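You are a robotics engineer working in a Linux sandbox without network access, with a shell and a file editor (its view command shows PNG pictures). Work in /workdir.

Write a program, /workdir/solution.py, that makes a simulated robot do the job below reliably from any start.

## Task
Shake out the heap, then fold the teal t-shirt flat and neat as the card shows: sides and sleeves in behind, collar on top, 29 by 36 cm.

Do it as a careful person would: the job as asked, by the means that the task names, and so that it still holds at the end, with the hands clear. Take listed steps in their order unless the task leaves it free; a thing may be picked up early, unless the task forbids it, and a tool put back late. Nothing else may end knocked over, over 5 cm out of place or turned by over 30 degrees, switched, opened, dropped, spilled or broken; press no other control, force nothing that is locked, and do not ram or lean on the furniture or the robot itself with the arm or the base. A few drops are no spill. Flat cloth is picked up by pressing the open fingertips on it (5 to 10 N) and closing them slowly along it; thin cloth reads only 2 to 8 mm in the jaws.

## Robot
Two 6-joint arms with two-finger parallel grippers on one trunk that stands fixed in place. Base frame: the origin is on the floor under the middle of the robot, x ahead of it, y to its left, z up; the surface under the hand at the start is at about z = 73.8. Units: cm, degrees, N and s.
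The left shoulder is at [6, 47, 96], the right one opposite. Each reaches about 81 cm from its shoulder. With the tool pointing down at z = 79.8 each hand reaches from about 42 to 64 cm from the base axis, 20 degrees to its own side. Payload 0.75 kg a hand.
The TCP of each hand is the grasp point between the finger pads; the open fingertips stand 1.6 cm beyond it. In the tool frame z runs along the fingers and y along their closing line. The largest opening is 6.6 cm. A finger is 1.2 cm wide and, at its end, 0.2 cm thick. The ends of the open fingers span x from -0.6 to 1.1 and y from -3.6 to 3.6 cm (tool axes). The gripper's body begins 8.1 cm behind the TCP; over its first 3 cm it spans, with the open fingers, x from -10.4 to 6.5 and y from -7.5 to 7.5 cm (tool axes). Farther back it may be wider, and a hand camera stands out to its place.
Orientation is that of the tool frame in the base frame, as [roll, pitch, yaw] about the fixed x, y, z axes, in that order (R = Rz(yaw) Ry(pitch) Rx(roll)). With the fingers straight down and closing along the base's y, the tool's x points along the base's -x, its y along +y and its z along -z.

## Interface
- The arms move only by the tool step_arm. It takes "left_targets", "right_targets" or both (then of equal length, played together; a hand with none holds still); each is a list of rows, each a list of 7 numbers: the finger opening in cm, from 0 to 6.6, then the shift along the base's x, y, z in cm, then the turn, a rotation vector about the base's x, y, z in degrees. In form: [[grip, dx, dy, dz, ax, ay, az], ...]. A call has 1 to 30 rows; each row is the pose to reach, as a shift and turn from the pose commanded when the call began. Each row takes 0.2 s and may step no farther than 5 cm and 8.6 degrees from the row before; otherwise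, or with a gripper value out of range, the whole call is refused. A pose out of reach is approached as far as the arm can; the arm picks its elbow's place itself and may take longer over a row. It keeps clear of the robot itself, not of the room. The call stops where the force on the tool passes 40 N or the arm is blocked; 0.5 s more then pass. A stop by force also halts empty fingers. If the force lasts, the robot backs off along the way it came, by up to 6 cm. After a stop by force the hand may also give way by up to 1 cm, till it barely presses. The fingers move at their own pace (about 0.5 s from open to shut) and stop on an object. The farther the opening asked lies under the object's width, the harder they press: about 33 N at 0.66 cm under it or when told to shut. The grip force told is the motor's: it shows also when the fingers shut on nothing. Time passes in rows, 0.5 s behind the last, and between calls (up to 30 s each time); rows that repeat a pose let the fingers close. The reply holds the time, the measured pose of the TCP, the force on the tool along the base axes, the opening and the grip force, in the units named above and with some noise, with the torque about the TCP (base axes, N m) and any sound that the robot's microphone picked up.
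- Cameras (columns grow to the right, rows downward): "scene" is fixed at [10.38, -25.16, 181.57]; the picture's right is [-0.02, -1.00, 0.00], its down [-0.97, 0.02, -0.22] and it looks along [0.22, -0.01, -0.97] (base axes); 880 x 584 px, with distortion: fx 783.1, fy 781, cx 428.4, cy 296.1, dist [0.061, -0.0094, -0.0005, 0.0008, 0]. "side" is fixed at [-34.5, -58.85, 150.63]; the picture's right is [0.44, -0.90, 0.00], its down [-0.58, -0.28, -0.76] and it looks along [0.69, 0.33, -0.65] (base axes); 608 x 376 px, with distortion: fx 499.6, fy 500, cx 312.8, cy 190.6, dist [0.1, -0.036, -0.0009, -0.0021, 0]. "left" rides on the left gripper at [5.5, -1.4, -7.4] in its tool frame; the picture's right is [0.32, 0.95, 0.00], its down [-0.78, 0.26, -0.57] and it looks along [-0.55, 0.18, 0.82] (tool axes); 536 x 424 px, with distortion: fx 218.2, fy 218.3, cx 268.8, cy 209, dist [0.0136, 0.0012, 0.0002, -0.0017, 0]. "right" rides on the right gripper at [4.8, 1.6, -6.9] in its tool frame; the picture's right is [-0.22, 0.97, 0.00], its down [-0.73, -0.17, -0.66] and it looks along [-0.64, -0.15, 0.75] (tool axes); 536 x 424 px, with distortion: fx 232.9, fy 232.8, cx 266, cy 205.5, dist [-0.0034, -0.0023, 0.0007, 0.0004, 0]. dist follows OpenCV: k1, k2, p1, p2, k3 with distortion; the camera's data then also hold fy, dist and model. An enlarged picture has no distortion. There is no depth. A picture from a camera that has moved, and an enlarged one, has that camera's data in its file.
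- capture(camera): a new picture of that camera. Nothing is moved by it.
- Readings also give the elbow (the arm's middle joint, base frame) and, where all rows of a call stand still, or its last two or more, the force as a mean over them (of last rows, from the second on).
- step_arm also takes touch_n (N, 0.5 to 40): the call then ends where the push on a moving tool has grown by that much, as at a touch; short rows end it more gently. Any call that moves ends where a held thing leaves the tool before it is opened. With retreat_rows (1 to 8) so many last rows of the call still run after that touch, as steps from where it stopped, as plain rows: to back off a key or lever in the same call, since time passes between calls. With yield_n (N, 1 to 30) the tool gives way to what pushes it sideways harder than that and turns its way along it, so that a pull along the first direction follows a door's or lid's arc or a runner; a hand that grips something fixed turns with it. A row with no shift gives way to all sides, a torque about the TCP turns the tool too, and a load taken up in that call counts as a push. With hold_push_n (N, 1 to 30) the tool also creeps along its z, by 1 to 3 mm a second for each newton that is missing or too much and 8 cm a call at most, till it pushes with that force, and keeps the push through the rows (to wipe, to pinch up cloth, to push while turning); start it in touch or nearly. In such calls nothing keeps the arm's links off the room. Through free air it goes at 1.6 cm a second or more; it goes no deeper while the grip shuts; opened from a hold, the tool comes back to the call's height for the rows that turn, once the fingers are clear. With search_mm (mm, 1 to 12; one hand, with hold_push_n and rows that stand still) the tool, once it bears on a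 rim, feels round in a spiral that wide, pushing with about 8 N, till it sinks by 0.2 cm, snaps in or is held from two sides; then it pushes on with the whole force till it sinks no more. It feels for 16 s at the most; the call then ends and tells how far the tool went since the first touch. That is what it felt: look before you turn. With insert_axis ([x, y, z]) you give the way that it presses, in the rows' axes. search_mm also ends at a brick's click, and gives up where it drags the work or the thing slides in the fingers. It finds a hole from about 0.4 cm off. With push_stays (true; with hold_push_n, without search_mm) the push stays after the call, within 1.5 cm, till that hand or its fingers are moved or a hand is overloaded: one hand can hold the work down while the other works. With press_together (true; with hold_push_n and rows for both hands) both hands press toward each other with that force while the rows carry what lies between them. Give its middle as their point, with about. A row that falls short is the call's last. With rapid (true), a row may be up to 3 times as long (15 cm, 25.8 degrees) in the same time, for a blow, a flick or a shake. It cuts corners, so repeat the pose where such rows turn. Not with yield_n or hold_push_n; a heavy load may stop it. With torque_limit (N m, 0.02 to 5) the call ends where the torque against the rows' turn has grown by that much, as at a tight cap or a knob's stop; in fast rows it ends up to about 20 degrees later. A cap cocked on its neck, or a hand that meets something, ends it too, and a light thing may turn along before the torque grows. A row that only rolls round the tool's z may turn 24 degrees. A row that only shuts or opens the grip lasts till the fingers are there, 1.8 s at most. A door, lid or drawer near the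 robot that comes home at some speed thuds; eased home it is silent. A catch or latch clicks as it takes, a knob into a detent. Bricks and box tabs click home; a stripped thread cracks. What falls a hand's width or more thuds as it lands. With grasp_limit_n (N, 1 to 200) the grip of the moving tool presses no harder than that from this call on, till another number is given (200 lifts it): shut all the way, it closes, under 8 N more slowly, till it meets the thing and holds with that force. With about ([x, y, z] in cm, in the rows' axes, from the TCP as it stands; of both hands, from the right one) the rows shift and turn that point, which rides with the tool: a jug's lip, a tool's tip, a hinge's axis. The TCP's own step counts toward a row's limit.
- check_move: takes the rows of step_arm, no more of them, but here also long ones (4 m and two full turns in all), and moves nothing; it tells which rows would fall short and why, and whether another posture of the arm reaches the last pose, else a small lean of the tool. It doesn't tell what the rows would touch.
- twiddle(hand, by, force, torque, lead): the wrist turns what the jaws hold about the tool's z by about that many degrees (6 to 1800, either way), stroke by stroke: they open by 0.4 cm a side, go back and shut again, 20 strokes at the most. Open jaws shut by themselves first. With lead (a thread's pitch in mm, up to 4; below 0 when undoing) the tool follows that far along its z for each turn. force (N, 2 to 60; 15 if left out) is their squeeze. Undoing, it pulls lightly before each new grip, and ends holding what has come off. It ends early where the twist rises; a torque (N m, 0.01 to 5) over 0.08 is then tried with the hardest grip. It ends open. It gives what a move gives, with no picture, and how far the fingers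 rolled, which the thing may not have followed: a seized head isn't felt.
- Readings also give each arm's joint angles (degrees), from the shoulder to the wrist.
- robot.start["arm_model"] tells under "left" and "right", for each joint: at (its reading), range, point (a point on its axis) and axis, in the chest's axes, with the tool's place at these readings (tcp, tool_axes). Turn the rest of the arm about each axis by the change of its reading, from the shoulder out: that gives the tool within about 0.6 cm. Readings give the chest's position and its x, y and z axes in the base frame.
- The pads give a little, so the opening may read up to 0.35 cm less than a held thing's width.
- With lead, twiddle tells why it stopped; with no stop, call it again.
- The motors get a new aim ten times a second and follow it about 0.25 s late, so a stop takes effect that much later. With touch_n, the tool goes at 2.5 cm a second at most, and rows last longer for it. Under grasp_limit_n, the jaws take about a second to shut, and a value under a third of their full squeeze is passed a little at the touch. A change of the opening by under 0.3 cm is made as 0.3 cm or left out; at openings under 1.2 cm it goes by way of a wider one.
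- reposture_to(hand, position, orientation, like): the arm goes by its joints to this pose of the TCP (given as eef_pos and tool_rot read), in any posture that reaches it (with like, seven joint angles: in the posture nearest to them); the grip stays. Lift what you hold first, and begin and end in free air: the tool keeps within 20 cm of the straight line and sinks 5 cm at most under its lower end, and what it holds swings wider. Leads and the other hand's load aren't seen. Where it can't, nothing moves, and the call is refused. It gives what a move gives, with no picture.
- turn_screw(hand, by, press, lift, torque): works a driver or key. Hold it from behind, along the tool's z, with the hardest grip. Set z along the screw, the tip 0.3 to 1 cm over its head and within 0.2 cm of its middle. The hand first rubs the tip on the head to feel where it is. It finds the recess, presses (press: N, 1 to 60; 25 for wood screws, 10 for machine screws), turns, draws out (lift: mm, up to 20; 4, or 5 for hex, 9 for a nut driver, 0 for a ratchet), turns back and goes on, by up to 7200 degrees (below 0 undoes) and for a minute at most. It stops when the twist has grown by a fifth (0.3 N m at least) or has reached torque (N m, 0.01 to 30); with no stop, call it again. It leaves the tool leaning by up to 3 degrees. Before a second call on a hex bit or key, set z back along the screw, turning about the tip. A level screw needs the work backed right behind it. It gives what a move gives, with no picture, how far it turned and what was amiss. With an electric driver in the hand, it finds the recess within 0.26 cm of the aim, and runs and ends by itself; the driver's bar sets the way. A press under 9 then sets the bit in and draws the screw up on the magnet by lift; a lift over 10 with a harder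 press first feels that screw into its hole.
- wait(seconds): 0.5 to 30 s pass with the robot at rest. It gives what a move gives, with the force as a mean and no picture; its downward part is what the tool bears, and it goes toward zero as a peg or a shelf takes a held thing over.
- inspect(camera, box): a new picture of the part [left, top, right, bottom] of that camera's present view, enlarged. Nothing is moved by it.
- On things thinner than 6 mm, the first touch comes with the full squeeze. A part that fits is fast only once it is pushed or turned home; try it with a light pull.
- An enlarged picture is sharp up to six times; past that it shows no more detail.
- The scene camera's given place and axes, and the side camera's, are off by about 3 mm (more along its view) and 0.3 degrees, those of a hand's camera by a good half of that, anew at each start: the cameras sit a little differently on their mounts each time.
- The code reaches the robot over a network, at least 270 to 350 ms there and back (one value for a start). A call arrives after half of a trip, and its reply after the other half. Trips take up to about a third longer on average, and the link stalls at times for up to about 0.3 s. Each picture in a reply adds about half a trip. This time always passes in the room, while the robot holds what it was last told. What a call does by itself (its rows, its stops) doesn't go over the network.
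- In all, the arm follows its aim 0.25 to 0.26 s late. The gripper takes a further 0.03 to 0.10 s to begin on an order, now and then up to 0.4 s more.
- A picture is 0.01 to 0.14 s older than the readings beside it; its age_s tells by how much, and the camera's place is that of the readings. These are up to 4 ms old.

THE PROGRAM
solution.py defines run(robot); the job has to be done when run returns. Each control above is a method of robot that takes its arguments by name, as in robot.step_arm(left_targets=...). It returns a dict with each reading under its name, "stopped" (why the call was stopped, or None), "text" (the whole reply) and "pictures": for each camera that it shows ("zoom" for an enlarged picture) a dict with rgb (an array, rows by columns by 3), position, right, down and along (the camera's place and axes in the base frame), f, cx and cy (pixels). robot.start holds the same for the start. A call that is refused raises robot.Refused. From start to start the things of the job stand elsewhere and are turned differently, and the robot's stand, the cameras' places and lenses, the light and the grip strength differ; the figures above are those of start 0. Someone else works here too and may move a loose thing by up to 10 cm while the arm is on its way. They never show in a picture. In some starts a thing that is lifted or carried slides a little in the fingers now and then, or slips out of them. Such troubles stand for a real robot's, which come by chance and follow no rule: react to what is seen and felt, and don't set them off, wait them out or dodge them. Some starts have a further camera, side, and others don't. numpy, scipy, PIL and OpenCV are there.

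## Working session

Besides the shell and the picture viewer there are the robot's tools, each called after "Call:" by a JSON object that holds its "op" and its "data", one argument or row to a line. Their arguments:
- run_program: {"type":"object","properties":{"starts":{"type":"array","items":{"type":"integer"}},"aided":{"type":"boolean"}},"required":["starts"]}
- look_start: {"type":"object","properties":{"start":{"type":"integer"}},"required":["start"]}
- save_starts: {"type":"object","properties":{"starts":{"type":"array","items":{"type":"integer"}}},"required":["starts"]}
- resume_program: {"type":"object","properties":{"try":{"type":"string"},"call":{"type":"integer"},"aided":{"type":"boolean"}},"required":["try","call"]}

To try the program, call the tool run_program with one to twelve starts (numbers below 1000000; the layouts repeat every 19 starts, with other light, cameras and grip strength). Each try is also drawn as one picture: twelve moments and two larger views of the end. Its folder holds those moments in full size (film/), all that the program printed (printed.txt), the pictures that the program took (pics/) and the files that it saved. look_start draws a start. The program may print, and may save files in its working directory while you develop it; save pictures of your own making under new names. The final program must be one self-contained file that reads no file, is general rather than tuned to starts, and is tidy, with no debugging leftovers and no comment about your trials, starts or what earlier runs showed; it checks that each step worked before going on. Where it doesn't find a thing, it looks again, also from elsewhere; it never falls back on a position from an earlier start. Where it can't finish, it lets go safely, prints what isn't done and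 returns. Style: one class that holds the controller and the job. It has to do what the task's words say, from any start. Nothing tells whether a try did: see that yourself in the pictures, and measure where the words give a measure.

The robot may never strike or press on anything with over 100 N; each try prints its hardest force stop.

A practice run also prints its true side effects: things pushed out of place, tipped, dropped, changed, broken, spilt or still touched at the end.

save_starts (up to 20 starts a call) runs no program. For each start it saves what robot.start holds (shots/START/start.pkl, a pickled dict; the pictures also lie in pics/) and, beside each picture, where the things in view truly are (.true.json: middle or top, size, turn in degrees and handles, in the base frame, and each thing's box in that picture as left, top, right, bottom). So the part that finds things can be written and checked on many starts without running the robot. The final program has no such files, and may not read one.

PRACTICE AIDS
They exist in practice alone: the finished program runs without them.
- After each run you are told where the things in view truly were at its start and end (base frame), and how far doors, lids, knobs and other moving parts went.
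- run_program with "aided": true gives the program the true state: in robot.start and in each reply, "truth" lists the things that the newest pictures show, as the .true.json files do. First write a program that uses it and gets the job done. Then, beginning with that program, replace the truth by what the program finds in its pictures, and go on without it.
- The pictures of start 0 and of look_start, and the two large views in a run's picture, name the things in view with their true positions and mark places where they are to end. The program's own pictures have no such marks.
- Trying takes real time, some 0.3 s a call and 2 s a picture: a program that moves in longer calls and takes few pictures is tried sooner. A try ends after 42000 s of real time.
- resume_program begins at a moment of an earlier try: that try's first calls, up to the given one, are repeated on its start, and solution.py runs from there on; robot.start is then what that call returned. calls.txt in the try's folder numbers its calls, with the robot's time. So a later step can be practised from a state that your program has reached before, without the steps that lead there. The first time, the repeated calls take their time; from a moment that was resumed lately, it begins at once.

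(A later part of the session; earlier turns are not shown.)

View /workdir/view/m.png

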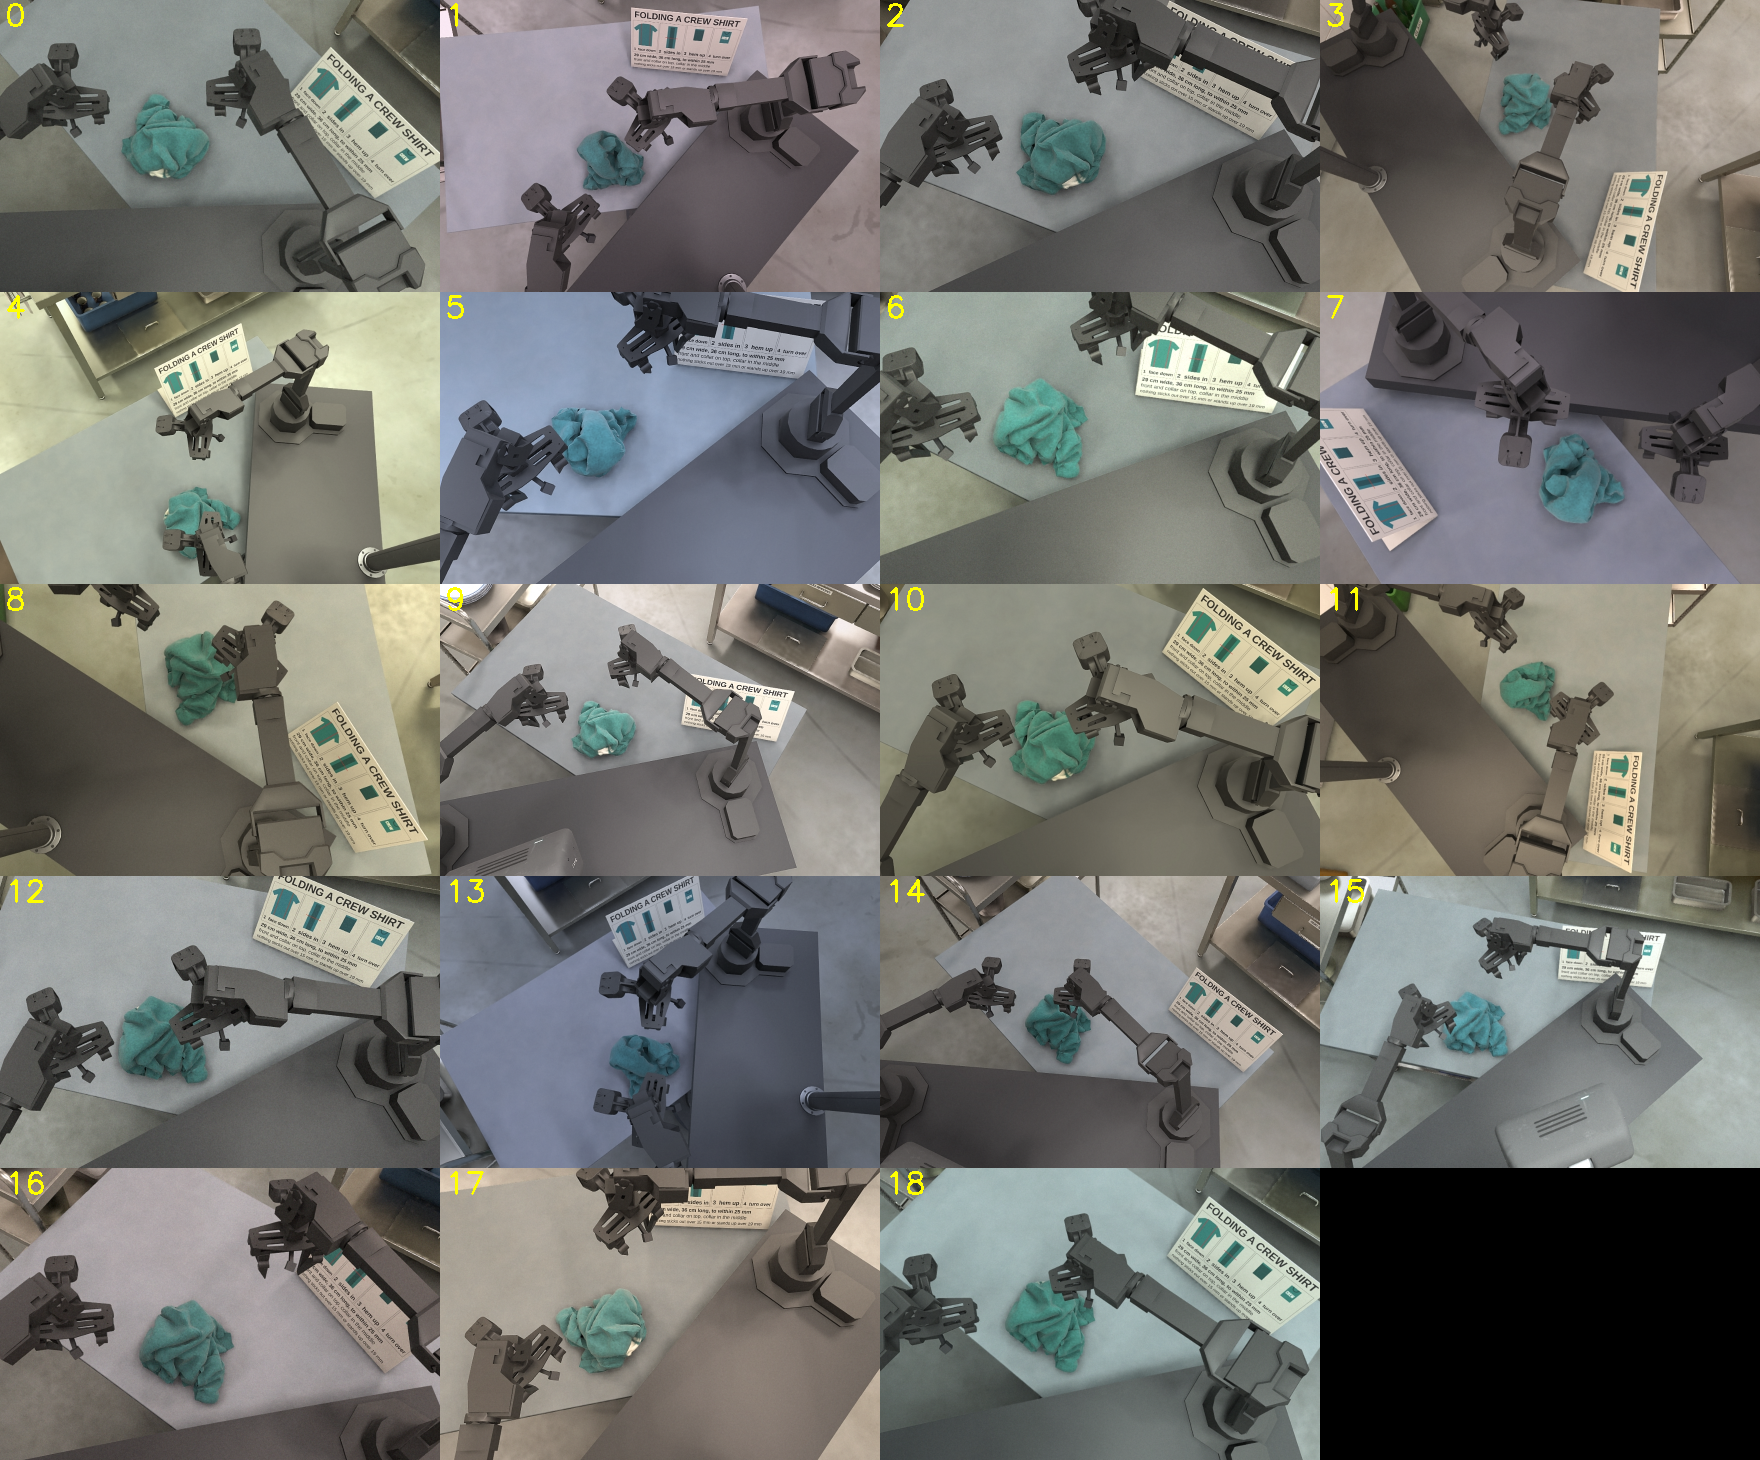

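```bash
cd /workdir; cat > geo.py <<'E'
import numpy as np, cv2
def project(cam,P):
    P=np.asarray(P,float); d=P-np.asarray(cam['position'])
    z=d@np.asarray(cam['along']); zz=np.maximum(z,1e-3)
    x=d@np.asarray(cam['right'])/zz; y=d@np.asarray(cam['down'])/zz
    k=cam.get('dist')
    r2=x*x+y*y
    bad=(z<1)|(r2>2.6)
    if k is not None:
        k1,k2,p1,p2,k3=k
        s=1+k1*r2+k2*r2**2+k3*r2**3
        bad|=(1+3*k1*r2+5*k2*r2**2)<0.2
        x,y=x*s+2*p1*x*y+p2*(r2+2*x*x),y*s+p1*(r2+2*y*y)+2*p2*x*y
    u=np.stack([cam['cx']+cam['f']*x,cam['cy']+cam.get('fy',cam['f'])*y],-1)
    u[bad]=-1e4
    return u
def ortho(cam,z,x0=-10,x1=120,y0=-100,y1=60,s=3,img=None):
    xs=x1-(np.arange(int((x1-x0)*s))+.5)/s; ys=y1-(np.arange(int((y1-y0)*s))+.5)/s
    X,Y=np.meshgrid(xs,ys,indexing='ij')
    u=project(cam,np.stack([X,Y,X*0+z],-1)).astype(np.float32)
    return cv2.remap(cam['rgb'] if img is None else img,u[...,0],u[...,1],cv2.INTER_LINEAR)
E
cat > mont.py <<'E'
import pickle, numpy as np, cv2
from geo import *
ims=[]
for i in range(19):
    d=pickle.load(open(f'shots/{i}/start.pkl','rb'))
    a=ortho(d['pictures']['scene'],73.8); b=ortho(d['pictures']['side'],73.8)
    m=a.sum(2)==0; a[m]=b[m]
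    im=cv2.cvtColor(a,cv2.COLOR_RGB2BGR)
    for x in range(0,121,20): cv2.line(im,(0,(120-x)*3),(480,(120-x)*3),(0,200,200),1)
    for y in range(-100,61,20): cv2.line(im,((60-y)*3,0),((60-y)*3,390),(0,200,200) if y else (0,0,255),1)
    for y in (47,-47): cv2.circle(im,((60-y)*3,114*3),60*3,(255,0,0),1)
    cv2.putText(im,str(i),(5,25),0,1,(0,255,255),2)
    print(i,d['pictures']['side']['position'],d['pictures']['side']['along'],d['pictures']['side']['f'])
    ims.append(im)
ims.append(ims[0]*0)
cv2.imwrite('view/m.png',np.vstack([np.hstack(ims[r*4:r*4+4]) for r in range(5)]))
d=pickle.load(open(f'shots/12/start.pkl','rb'))
im=d['pictures']['scene']['rgb'][0:240,490:850]
cv2.imwrite('view/card.png',cv2.resize(im[...,::-1],None,fx=3,fy=3,interpolation=cv2.INTER_CUBIC))
E
python3 mont.py
```

```text
0 [-34.5  -58.85 150.63] [ 0.6857  0.334  -0.6467] 499.6
1 [ 55.88  45.99 139.14] [-0.3657 -0.7242 -0.5846] 509.6
2 [ 55.    41.72 140.1 ] [-0.3498 -0.7161 -0.604 ] 514.7
3 [ 65.05  52.74 117.23] [-0.4844 -0.8166 -0.3139] 509.6
4 [-33.66 -59.68 155.14] [ 0.6502  0.3509 -0.6739] 487.6
5 [ 47.77  45.99 135.43] [-0.2939 -0.7674 -0.5698] 499.6
6 [ 71.44  31.85 141.39] [-0.5687 -0.5104 -0.6451] 494.6
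7 [-75.01 -42.41 163.08] [ 0.8287  0.1723 -0.5325] 509.6
8 [-47.28 -47.32 193.6 ] [ 0.5894  0.1656 -0.7906] 504.6
9 [  3.13  36.76 151.36] [ 0.274  -0.6815 -0.6786] 519.9
10 [ 71.84  33.35 138.94] [-0.5702 -0.6014 -0.5596] 509.6
11 [ 50.39 149.05 217.01] [-0.0957 -0.8035 -0.5875] 519.9
12 [ 69.47  39.87 144.41] [-0.4944 -0.5906 -0.6378] 525.1
13 [ 71.45  69.06 152.57] [-0.4    -0.7469 -0.5311] 504.6
14 [-52.54 -32.72 141.58] [ 0.8765  0.0997 -0.4709] 499.6
15 [-44.05 -70.36 144.29] [ 0.6953  0.4223 -0.5816] 436.9
16 [-65.21   9.69 157.47] [ 0.8364 -0.218  -0.503 ] 504.6
17 [ 78.88  63.57 162.85] [-0.4429 -0.6431 -0.6248] 494.6
18 [-71.92 -30.16 165.5 ] [ 0.826   0.062  -0.5602] 494.6
```

View /workdir/view/m.png

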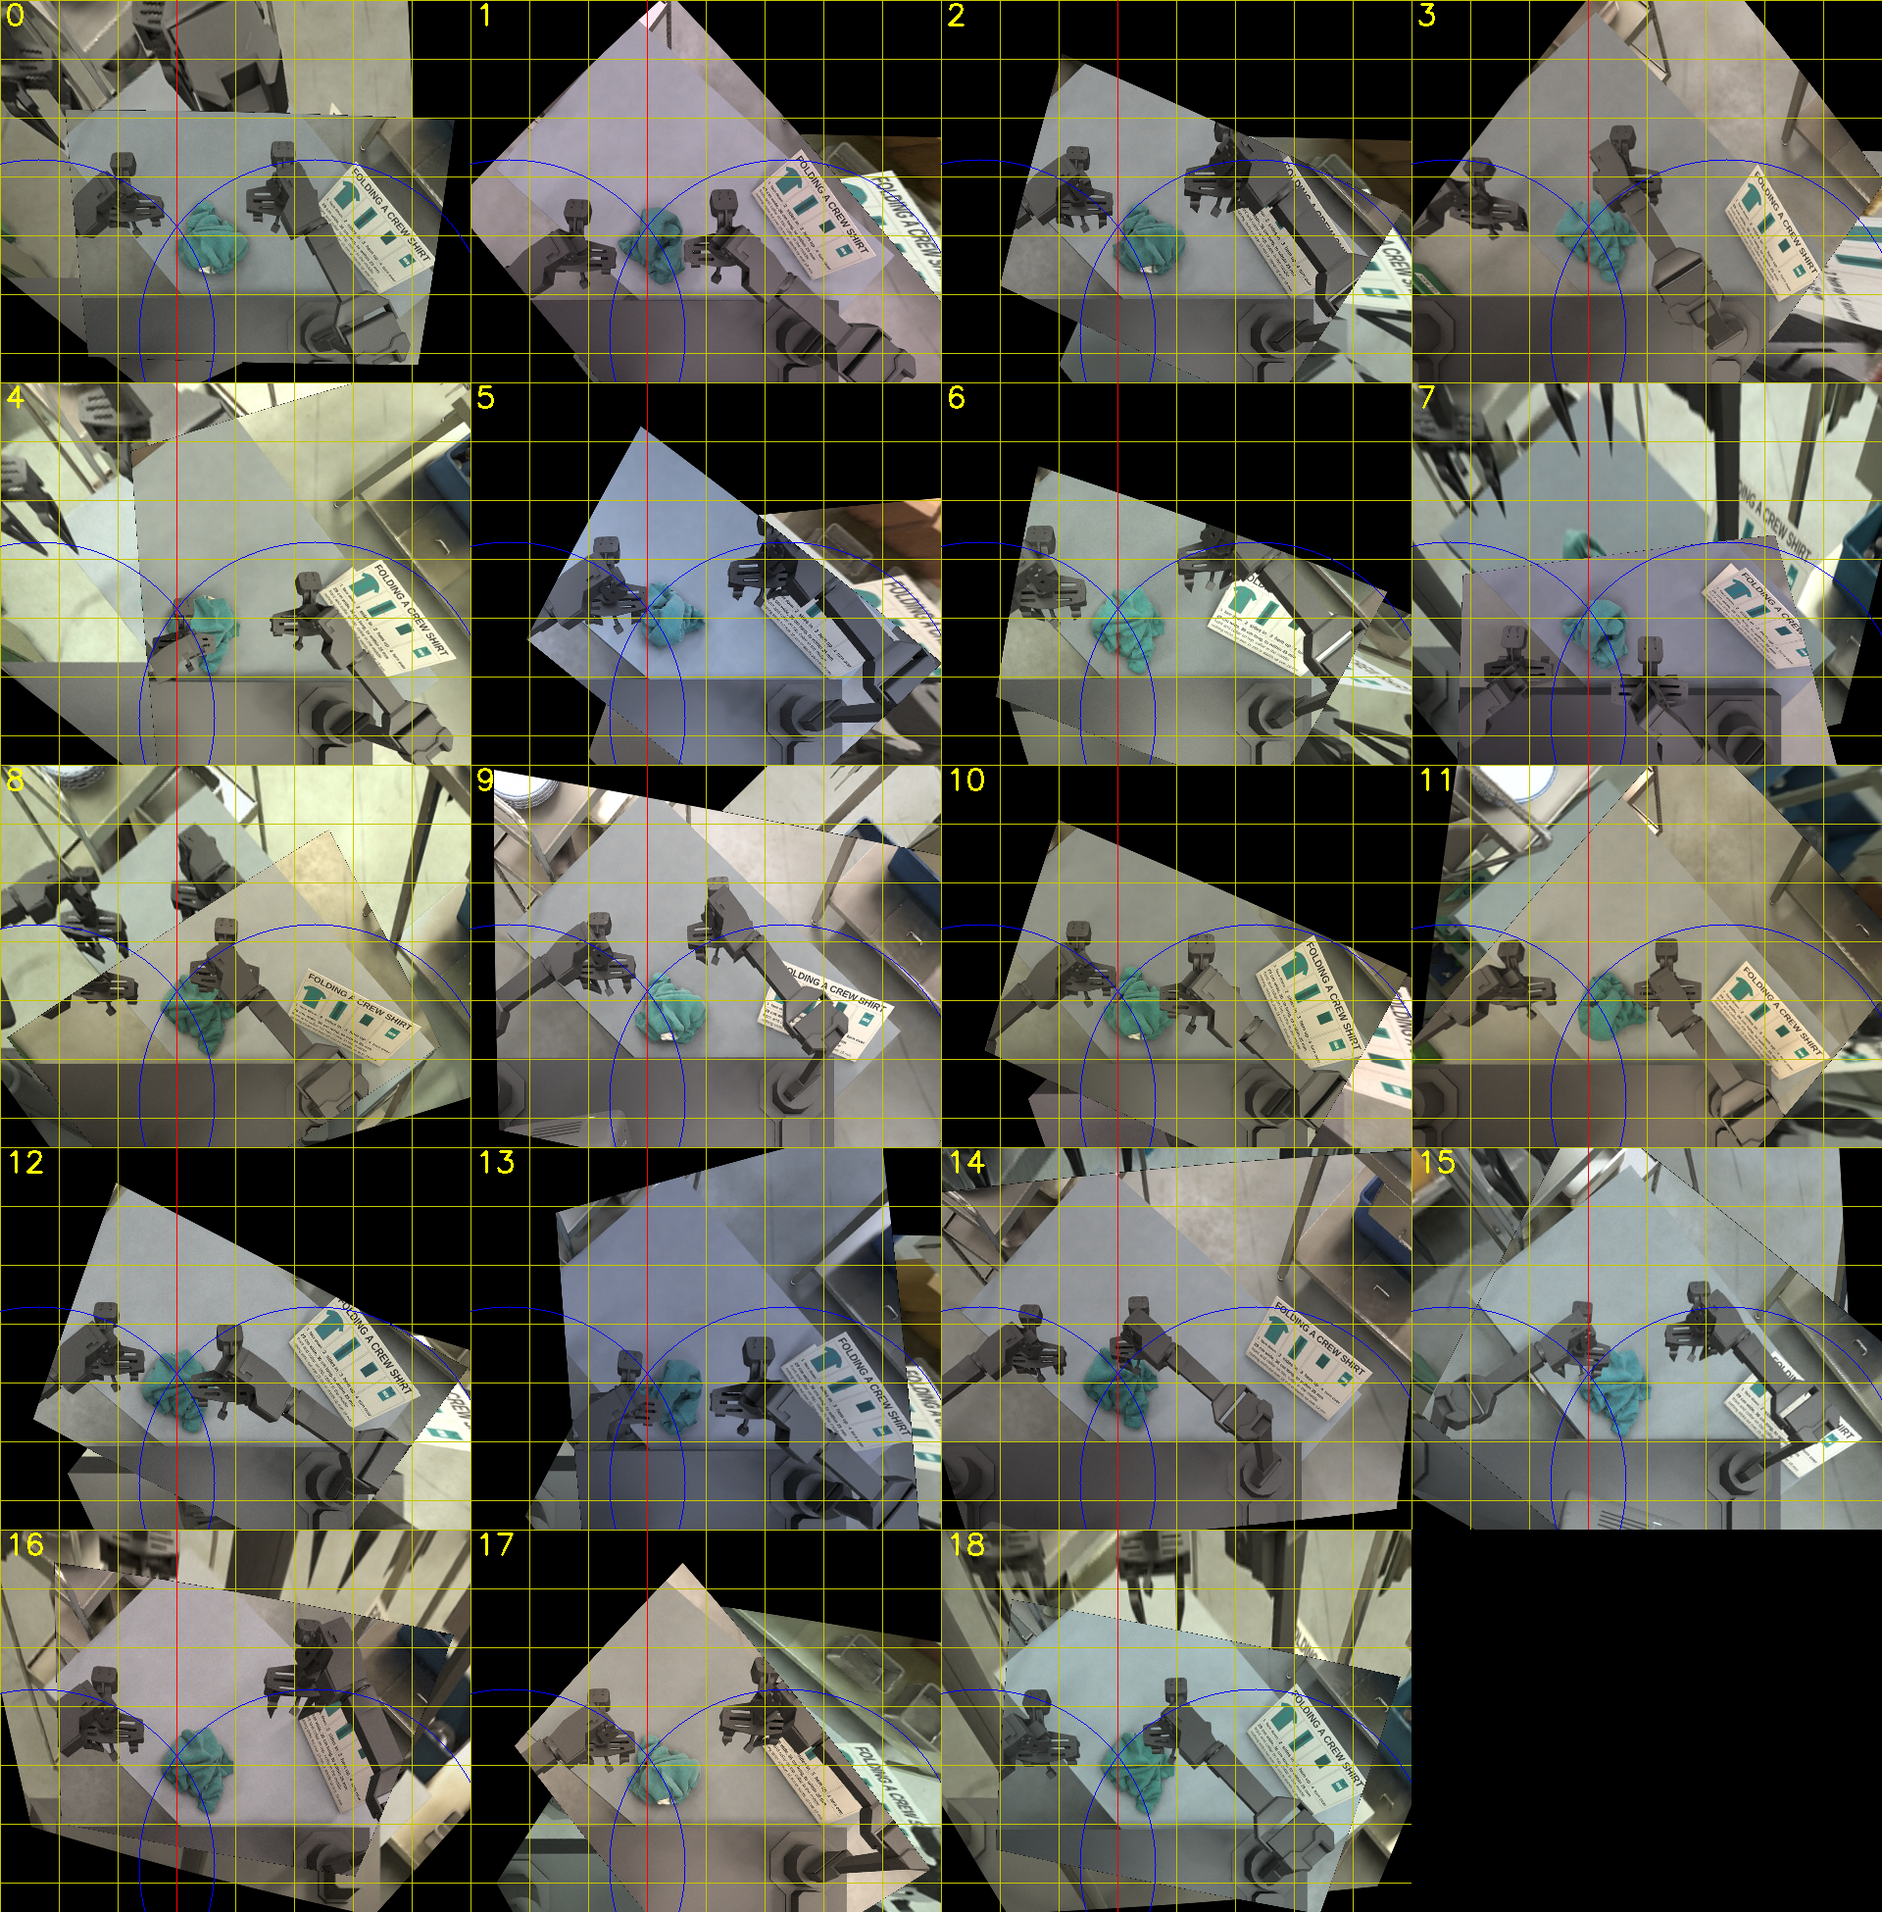

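View /workdir/view/card.png

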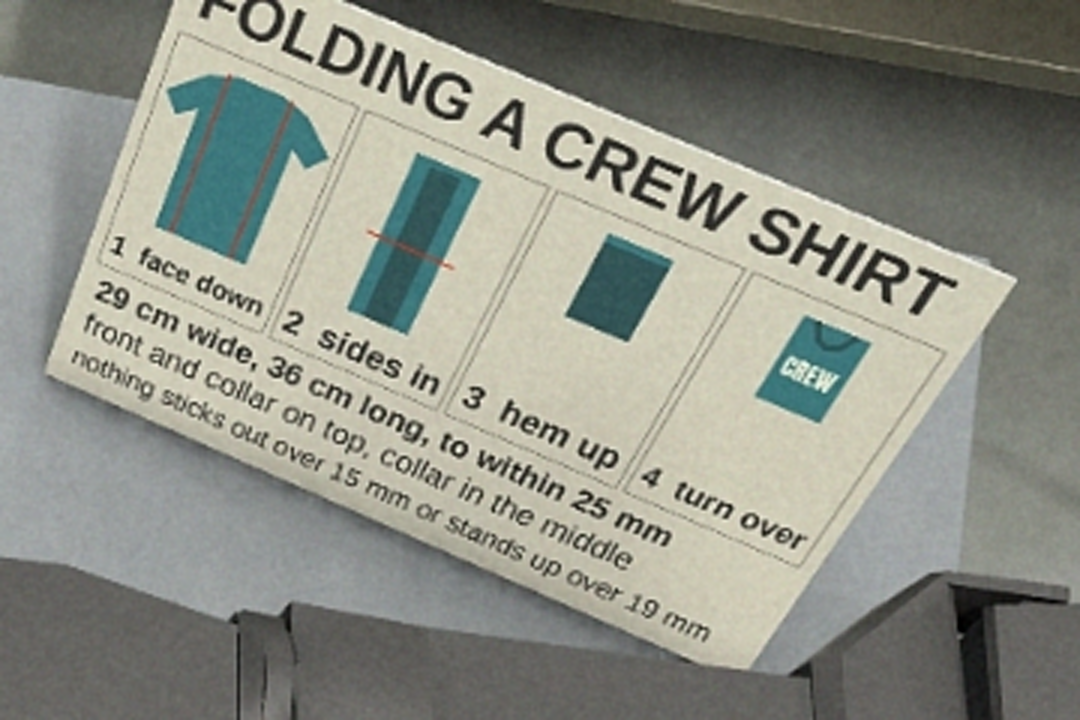

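```bash
cd /workdir; cat > solution.py <<'E'
import time, numpy as np
from scipy.spatial.transform import Rotation as Rot, Slerp

def down(yaw=0):
    return Rot.from_euler('z',yaw,degrees=True)*Rot.from_euler('xyz',[180,0,180],degrees=True)

class B:
    def __init__(s,robot):
        s.r=robot; s.last=robot.start
        s.p={h:np.array(s.last[h+'_eef_pos']) for h in('left','right')}
        s.R={h:Rot.from_euler('xyz',s.last[h+'_tool_rot'],degrees=True) for h in s.p}
        s.g={h:6.6 for h in s.p}
    def call(s,name,**k):
        t=time.time(); r=getattr(s.r,name)(**k)
        print('>>',name,'real %.1f'%(time.time()-t), list(r.get('pictures',{})), r.get('stopped')); print(r['text']); print(r.get('truth'))
        if 'left_eef_pos' in r: s.last=r
        return r
    def move(s,step=4,**k):
        tg={h:k.pop(h) for h in('left','right') if h in k}
        n=1
        for h,(p,R,g) in tg.items():
            n=max(n,np.linalg.norm(np.array(p)-s.p[h])/step,np.degrees((R*s.R[h].inv()).magnitude())/8)
        n=int(np.ceil(n))
        for h,(p,R,g) in tg.items():
            d=np.array(p)-s.p[h]; v=(R*s.R[h].inv()).as_rotvec(degrees=True)
            k[h+'_targets']=[[g,*map(float,d*i/n),*map(float,v*i/n)] for i in range(1,n+1)]
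            s.p[h]=np.array(p,float); s.R[h]=R; s.g[h]=g
        return s.call('step_arm',**k)

def run(robot):
    b=B(robot)
    print(robot.start.get('truth'))
    b.move(left=([25,30,110],down(),6.6),right=([35.5,-13.3,100],down(),6.6))
    b.move(right=([35.5,-13.3,82],down(),6.6))
    b.move(right=([35.5,-13.3,82],down(),0))
    b.move(right=([33,-18,112],down(),0))
    b.call('capture',camera='scene')
    b.call('capture',camera='side')
E
```

```text
(no output)
```

Call:
{"op": "run_program", "data": {
  "starts": [0],
  "aided": true
}}

```text
start 0: the program ran to its end; ended at 14 s after 6 calls; force stops 0; side effects: crew shirt is still touched; picture: runs/002_start0/film.png
truly, at the start (base frame, cm): teal t-shirt middle [35.5, -13.3, 78.2], its own corners (two of the hem, then the upper outer ends) [[42.1, -20.0, 74.2], [33.3, -13.7, 74.0], [50.2, -11.4, 75.0], [35.3, -22.4, 74.0]], the middle of its top edge [30.8, -2.9, 74.3], 12% lying open; folding card middle [37.9, -62.9, 83.7], turned -141.0 degrees
truly, at the end (base frame, cm): teal t-shirt middle [32.4, -17.3, 89.6], its own corners (two of the hem, then the upper outer ends) [[40.4, -19.5, 81.4], [37.5, -14.6, 77.8], [36.9, -8.1, 74.2], [36.7, -23.9, 74.0]], the middle of its top edge [21.9, -16.1, 76.0], 11% lying open
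n force: [0.06, 0.05, 1.46]
right_ft_torque: [-0.06, 0.06, 0.0]
right_gripper_width: 0.78
right_grip_force: 5.6
right_joint angles: [49.0, 29.2, 0.0, 95.4, -0.3, 55.1, 49.2]
right_elbow: [19.0, -32.0, 119.29]
right joints allow a turn about the tool's z of: [120.0, -220.0]
chest position: [-0.0, 0.01, 95.99]
chest axes: [[1.0, 0.0, 0.0], [0.0, 1.0, 0.0], [0.0, 0.0, 1.0]]
[{'name': 'teal t-shirt', 'centre': [35.5, -13.2, 77.6], 'corners': [[35.8, -24.8, 74.1], [50.9, -8.5, 74.6], [37.8, -0.2, 74.0], [25.4, -13.2, 79.0]], 'top_z': 85.2, 'own_corners': [[42.1, -20.0, 74.2], [33.3, -13.7, 74.0], [50.4, -11.0, 75.0], [35.3, -22.5, 74.0]], 'lies_open': 0.12, 'neck': [30.9, -2.6, 74.3]}]
>> step_arm real 26.1 [] None
clock: 12.6
left_eef_pos: [25.38, 29.68, 110.59]
left_tool_rot: [-179.5, 0.0, 179.9]
left_force: [1.6, -1.1, 1.6]
left_ft_torque: [0.04, 0.01, 0.01]
left_gripper_width: 6.6
left_grip_force: 0.1
left_joint angles: [41.5, -18.4, 0.0, 100.3, 0.4, 97.7, 41.5]
left_elbow: [3.1, 49.48, 126.29]
right_eef_pos: [33.36, -17.61, 110.82]
right_tool_rot: [-179.1, -0.5, 179.8]
right_force: [0.2, 0.1, -3.2]
right_ft_torque: [0.07, -0.03, 0.02]
right_gripper_width: 0.72
right_grip_force: 4.9
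right_joint angles: [47.2, 10.3, 0.0, 67.5, -0.2, 103.3, 47.2]
right_elbow: [13.59, -38.79, 124.51]
right joints allow a turn about the tool's z of: [120.0, -220.0]
chest position: [-0.0, 0.01, 95.99]
chest axes: [[1.0, 0.0, 0.0], [0.0, 1.0, 0.0], [0.0, 0.0, 1.0]]
[{'name': 'teal t-shirt', 'centre': [32.3, -17.9, 89.7], 'corners': [[41.9, -24.2, 83.2], [36.5, -7.0, 74.2], [21.1, -13.1, 76.1], [24.1, -29.4, 75.8]], 'top_z': 112.2, 'own_corners': [[40.3, -21.4, 81.6], [36.4, -17.3, 78.1], [38.4, -8.7, 74.4], [35.5, -24.8, 74.0]], 'lies_open': 0.11, 'neck': [21.2, -15.2, 76.3]}]
>> capture real 3.8 ['scene'] None
taken
[{'name': 'teal t-shirt', 'centre': [32.4, -17.4, 89.6], 'corners': [[42.2, -21.7, 82.6], [34.7, -6.9, 74.1], [21.2, -15.4, 75.8], [25.2, -29.1, 75.6]], 'top_z': 112.3, 'own_corners': [[40.8, -18.4, 81.5], [37.7, -13.8, 77.9], [36.8, -8.4, 74.2], [36.6, -24.4, 74.0]], 'lies_open': 0.11, 'neck': [21.9, -17.3, 76.0]}]
>> capture real 4.7 ['side'] None
taken
[{'name': 'teal t-shirt', 'centre': [32.4, -17.4, 89.6], 'corners': [[42.6, -23.4, 83.6], [35.9, -7.3, 74.0], [21.8, -13.2, 75.7], [24.3, -26.7, 75.0]], 'top_z': 112.3, 'own_corners': [[40.5, -20.5, 81.5], [37.9, -15.2, 77.8], [37.0, -8.1, 74.2], [36.6, -23.8, 74.0]], 'lies_open': 0.1, 'neck': [21.9, -15.9, 76.1]}]
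```

```bash
cd /workdir; ls -R runs/002_start0 | head -60; grep -E '^>>|clock' runs/002_start0/printed.txt; cat runs/002_start0/calls.txt
```

```text
runs/002_start0:
calls.txt
film
film.png
pics
printed.txt
solution.py

runs/002_start0/film:
00_0s.png
01_0s.png
02_10s.png
03_10s.png
04_10s.png
05_10s.png
06_13s.png
07_13s.png
08_13s.png
09_13s.png
10_14s.png
11_14s.png

runs/002_start0/pics:
000_left.json
000_left.png
000_right.json
000_right.png
000_scene.json
000_scene.png
000_side.json
000_side.png
006_scene.json
006_scene.png
007_side.json
007_side.png
>> step_arm real 1.4 [] None
clock: 2.3
>> step_arm real 7.2 [] None
clock: 4.3
>> step_arm real 70.3 [] None
clock: 10.1
>> step_arm real 26.1 [] None
clock: 12.6
>> capture real 3.8 ['scene'] None
>> capture real 4.7 ['side'] None
1 2.3 s step_arm
2 4.3 s step_arm
3 10.1 s step_arm
4 12.6 s step_arm
5 13.0 s capture
6 13.5 s capture
```

View /workdir/runs/002_start0/film.png

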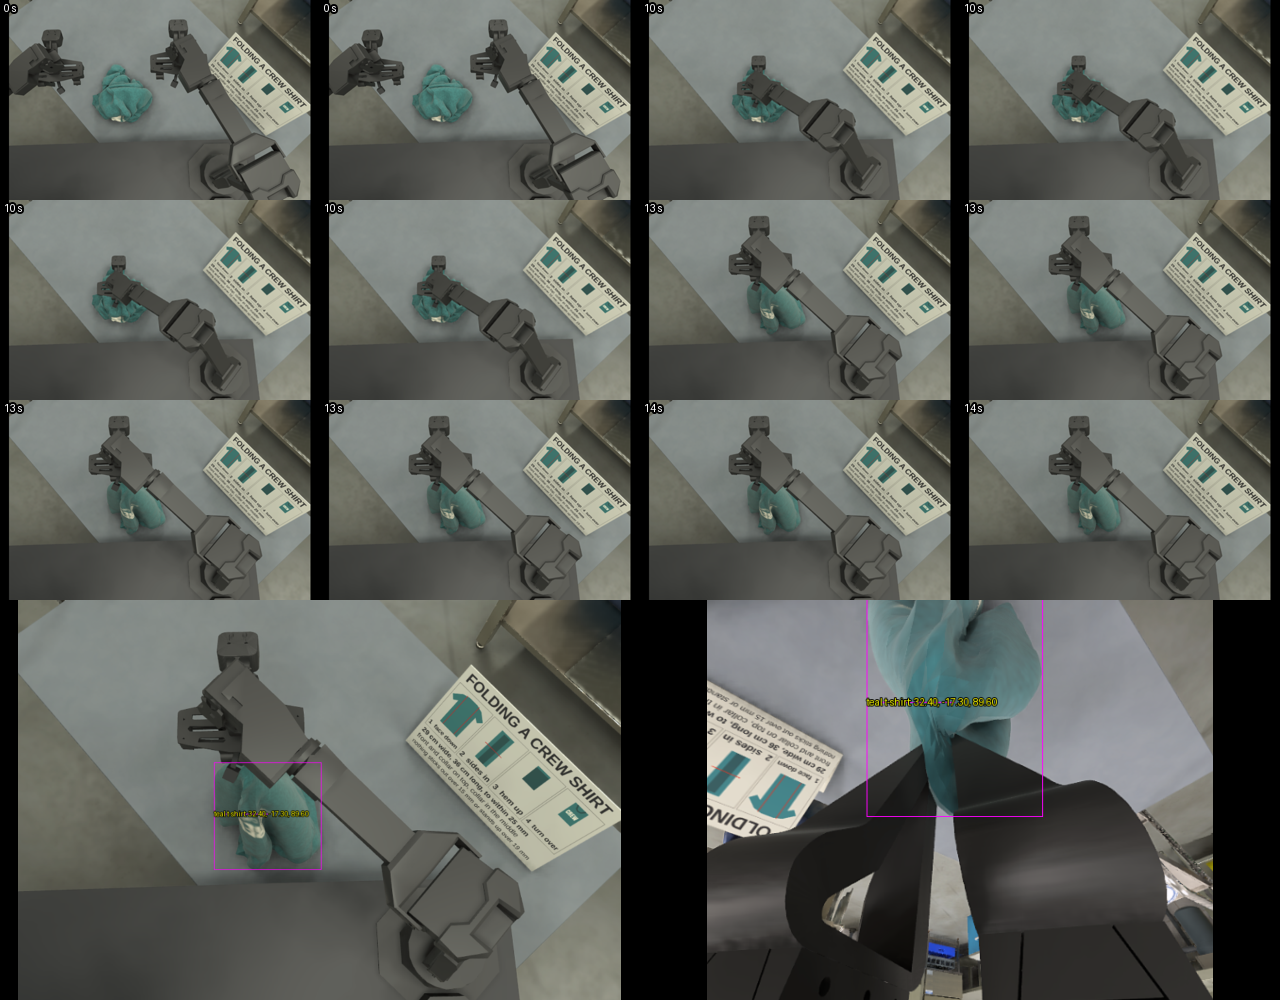

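```bash
cd /workdir; head -c 5000 runs/002_start0/printed.txt
```

```text
[{'name': 'teal t-shirt', 'centre': [35.5, -13.3, 78.2], 'corners': [[35.8, -24.8, 74.1], [50.8, -9.0, 74.6], [33.9, -0.4, 74.9], [25.6, -13.3, 80.0]], 'top_z': 88.3, 'own_corners': [[42.1, -20.0, 74.2], [33.3, -13.7, 74.0], [50.2, -11.4, 75.0], [35.3, -22.4, 74.0]], 'lies_open': 0.12, 'neck': [30.8, -2.9, 74.3]}, {'name': 'folding card', 'centre': [37.9, -62.9, 83.7], 'size': [36.0, 14.3, 19.6], 'yaw': -141.0, 'tilt': 0, 'foot_top_z': [73.8, 93.5]}]
>> step_arm real 1.4 [] None
clock: 2.3
left_eef_pos: [25.48, 29.56, 110.64]
left_tool_rot: [-179.6, 0.2, -179.9]
left_force: [1.0, -1.6, 0.8]
left_ft_torque: [-0.04, -0.06, 0.01]
left_gripper_width: 6.6
left_grip_force: 0.0
left_joint angles: [41.7, -18.2, 0.0, 100.0, 0.2, 97.7, 41.8]
left_elbow: [3.21, 49.52, 126.39]
right_eef_pos: [35.45, -13.34, 99.82]
right_tool_rot: [-179.6, 0.1, -180.0]
right_force: [-2.5, -3.2, -0.3]
right_ft_torque: [0.08, 0.02, 0.03]
right_gripper_width: 6.6
right_grip_force: 0.0
right_joint angles: [49.0, 18.0, 0.0, 77.5, -0.4, 84.7, 48.9]
right_elbow: [15.81, -35.69, 122.69]
left joints allow a turn about the tool's z of: [210.0, -130.0]
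right joints allow a turn about the tool's z of: [120.0, -220.0]
chest position: [-0.0, 0.01, 95.99]
chest axes: [[1.0, 0.0, 0.0], [0.0, 1.0, 0.0], [0.0, 0.0, 1.0]]
[{'name': 'teal t-shirt', 'centre': [35.5, -13.3, 78.2], 'corners': [[35.8, -24.8, 74.1], [50.8, -9.0, 74.6], [33.9, -0.4, 74.9], [25.6, -13.3, 80.0]], 'top_z': 88.3, 'own_corners': [[42.1, -20.0, 74.2], [33.3, -13.7, 74.0], [50.2, -11.4, 75.0], [35.3, -22.4, 74.0]], 'lies_open': 0.12, 'neck': [30.8, -2.9, 74.3]}]
>> step_arm real 7.2 [] None
clock: 4.3
left_eef_pos: [25.38, 29.68, 110.59]
left_tool_rot: [-179.5, 0.0, 179.9]
left_force: [1.6, -2.0, 1.7]
left_ft_torque: [0.03, 0.02, 0.03]
left_gripper_width: 6.6
left_grip_force: 0.1
left_joint angles: [41.5, -18.4, 0.0, 100.3, 0.4, 97.7, 41.5]
left_elbow: [3.1, 49.48, 126.29]
right_eef_pos: [35.43, -13.35, 82.56]
right_tool_rot: [-179.9, 0.4, 179.8]
right_force: [-0.2, 0.4, 2.5]
right_ft_torque: [-0.09, 0.09, 0.02]
right_gripper_width: 6.6
right_grip_force: 0.0
right_joint angles: [49.0, 29.1, 0.0, 94.9, -0.5, 55.8, 49.4]
right_elbow: [19.02, -32.08, 119.29]
right joints allow a turn about the tool's z of: [120.0, -220.0]
chest position: [-0.0, 0.01, 95.99]
chest axes: [[1.0, 0.0, 0.0], [0.0, 1.0, 0.0], [0.0, 0.0, 1.0]]
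[{'name': 'teal t-shirt', 'centre': [35.5, -13.3, 77.6], 'corners': [[36.0, -24.9, 77.6], [50.8, -8.9, 74.6], [34.0, -0.3, 74.9], [25.5, -13.3, 79.5]], 'top_z': 85.5, 'own_corners': [[42.1, -20.0, 74.2], [33.3, -13.7, 74.0], [50.2, -11.3, 75.0], [35.3, -22.4, 73.9]], 'lies_open': 0.12, 'neck': [30.8, -2.8, 74.3]}]
>> step_arm real 70.3 [] None
clock: 10.1
left_eef_pos: [25.38, 29.68, 110.59]
left_tool_rot: [-179.5, 0.0, 179.9]
left_force: [1.1, -0.9, 1.3]
left_mean force: [1.54, -1.68, 1.35]
left_ft_torque: [0.04, 0.02, 0.03]
left_gripper_width: 6.6
left_grip_force: 0.1
left_joint angles: [41.5, -18.4, 0.0, 100.3, 0.4, 97.7, 41.5]
left_elbow: [3.1, 49.48, 126.29]
right_eef_pos: [35.33, -13.37, 82.26]
right_tool_rot: [179.9, 0.4, 179.8]
right_force: [-0.7, -0.2, 1.9]
right_mean force: [0.06, 0.05, 1.46]
right_ft_torque: [-0.06, 0.06, 0.0]
right_gripper_width: 0.78
right_grip_force: 5.6
right_joint angles: [49.0, 29.2, 0.0, 95.4, -0.3, 55.1, 49.2]
right_elbow: [19.0, -32.0, 119.29]
right joints allow a turn about the tool's z of: [120.0, -220.0]
chest position: [-0.0, 0.01, 95.99]
chest axes: [[1.0, 0.0, 0.0], [0.0, 1.0, 0.0], [0.0, 0.0, 1.0]]
[{'name': 'teal t-shirt', 'centre': [35.5, -13.2, 77.6], 'corners': [[35.8, -24.8, 74.1], [50.9, -8.5, 74.6], [37.8, -0.2, 74.0], [25.4, -13.2, 79.0]], 'top_z': 85.2, 'own_corners': [[42.1, -20.0, 74.2], [33.3, -13.7, 74.0], [50.4, -11.0, 75.0], [35.3, -22.5, 74.0]], 'lies_open': 0.12, 'neck': [30.9, -2.6, 74.3]}]
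>> step_arm real 26.1 [] None
clock: 12.6
left_eef_pos: [25.38, 29.68, 110.59]
left_tool_rot: [-179.5, 0.0, 179.9]
left_force: [1.6, -1.1, 1.6]
left_ft_torque: [0.04, 0.01, 0.01]
left_gripper_width: 6.6
left_grip_force: 0.1
left_joint angles: [41.5, -18.4, 0.0, 100.3, 0.4, 97.7, 41.5]
left_elbow: [3.1, 49.48, 126.29]
right_eef_pos: [33.36, -17.61, 110.82]
right_tool_rot: [-179.1, -0.5, 179.8]
right_force: [0.2, 0.1, -3.2]
right_ft_torque: [0.07, -0.03, 0.02]
right_gripper_width: 0.72
right_grip_force: 4.9
right_joint angles: [47.2, 10.3, 0.0, 67.5, -0.2, 103.3, 47.2]
right_elbow: [13.59, -38.79, 124.51]
right joints allow a turn about the tool's z of: [120.0, -220.0]
chest position: [-0.0, 0.01, 95.99]
chest axes: [[1.0, 0.0, 0.0], [0.0, 1.0, 0.0], [0.0, 0.0, 1.0]]
[{'name': 'teal t-shirt', 'centre': [32.3, -17.9, 89.7], 'corners': [[41.9, -24.2, 83.2], [36.5, -7.0, 74.2], [21.1, -13.1, 76.1], [24.1, -29.4, 75.8]], 'top_z': 112.2, 'own_corners': [[40.3, -21.4, 81.6], [36.4, -17.3, 78.1], [38.4, -8.7, 74.4], [35.5, -24.8, 74.0]], 'lies_open': 0.11, 'neck': [21.2, -15.2, 76.3]}]
>> capture real 3.8 ['scene'] None
taken
[{'name'
```

View /workdir/runs/002_start0/pics/007_side.png

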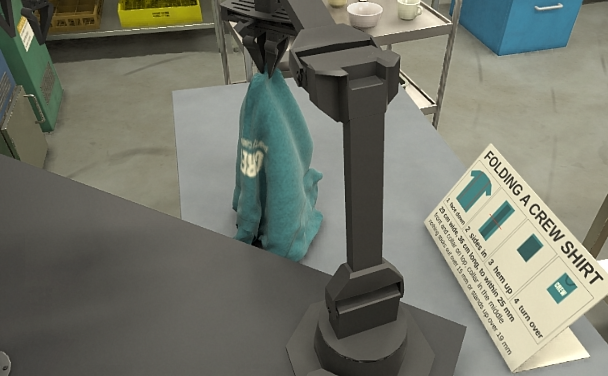

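```bash
cd /workdir; python3 - <<'E'
t=open('dev/lib.py').read()
t=t.replace('''    def reaches(s, h, p, R):''','''    def reaches(s, h, p, R, elbow=28):''').replace("28 < q[2] < 165","elbow < q[2] < 165")
t=t.replace('''        for tilt in range(least, 135, 3):
            if s.reaches(h, p, attitude(az, tilt, spin)):
                return attitude(az, tilt, spin)
''','''        for elbow in (42, 28):
            for tilt in range(least, 135 if p[2] > 85 else 41, 2):
                if s.reaches(h, p, attitude(az, tilt, spin), elbow):
                    return attitude(az, tilt, spin)
''').replace('''        print("UNREACHABLE", h, p)\n''','')
open('dev/lib.py','w').write(t)
E
cat dev/lib.py dev/e2.py > solution.py
```

```text
(no output)
```

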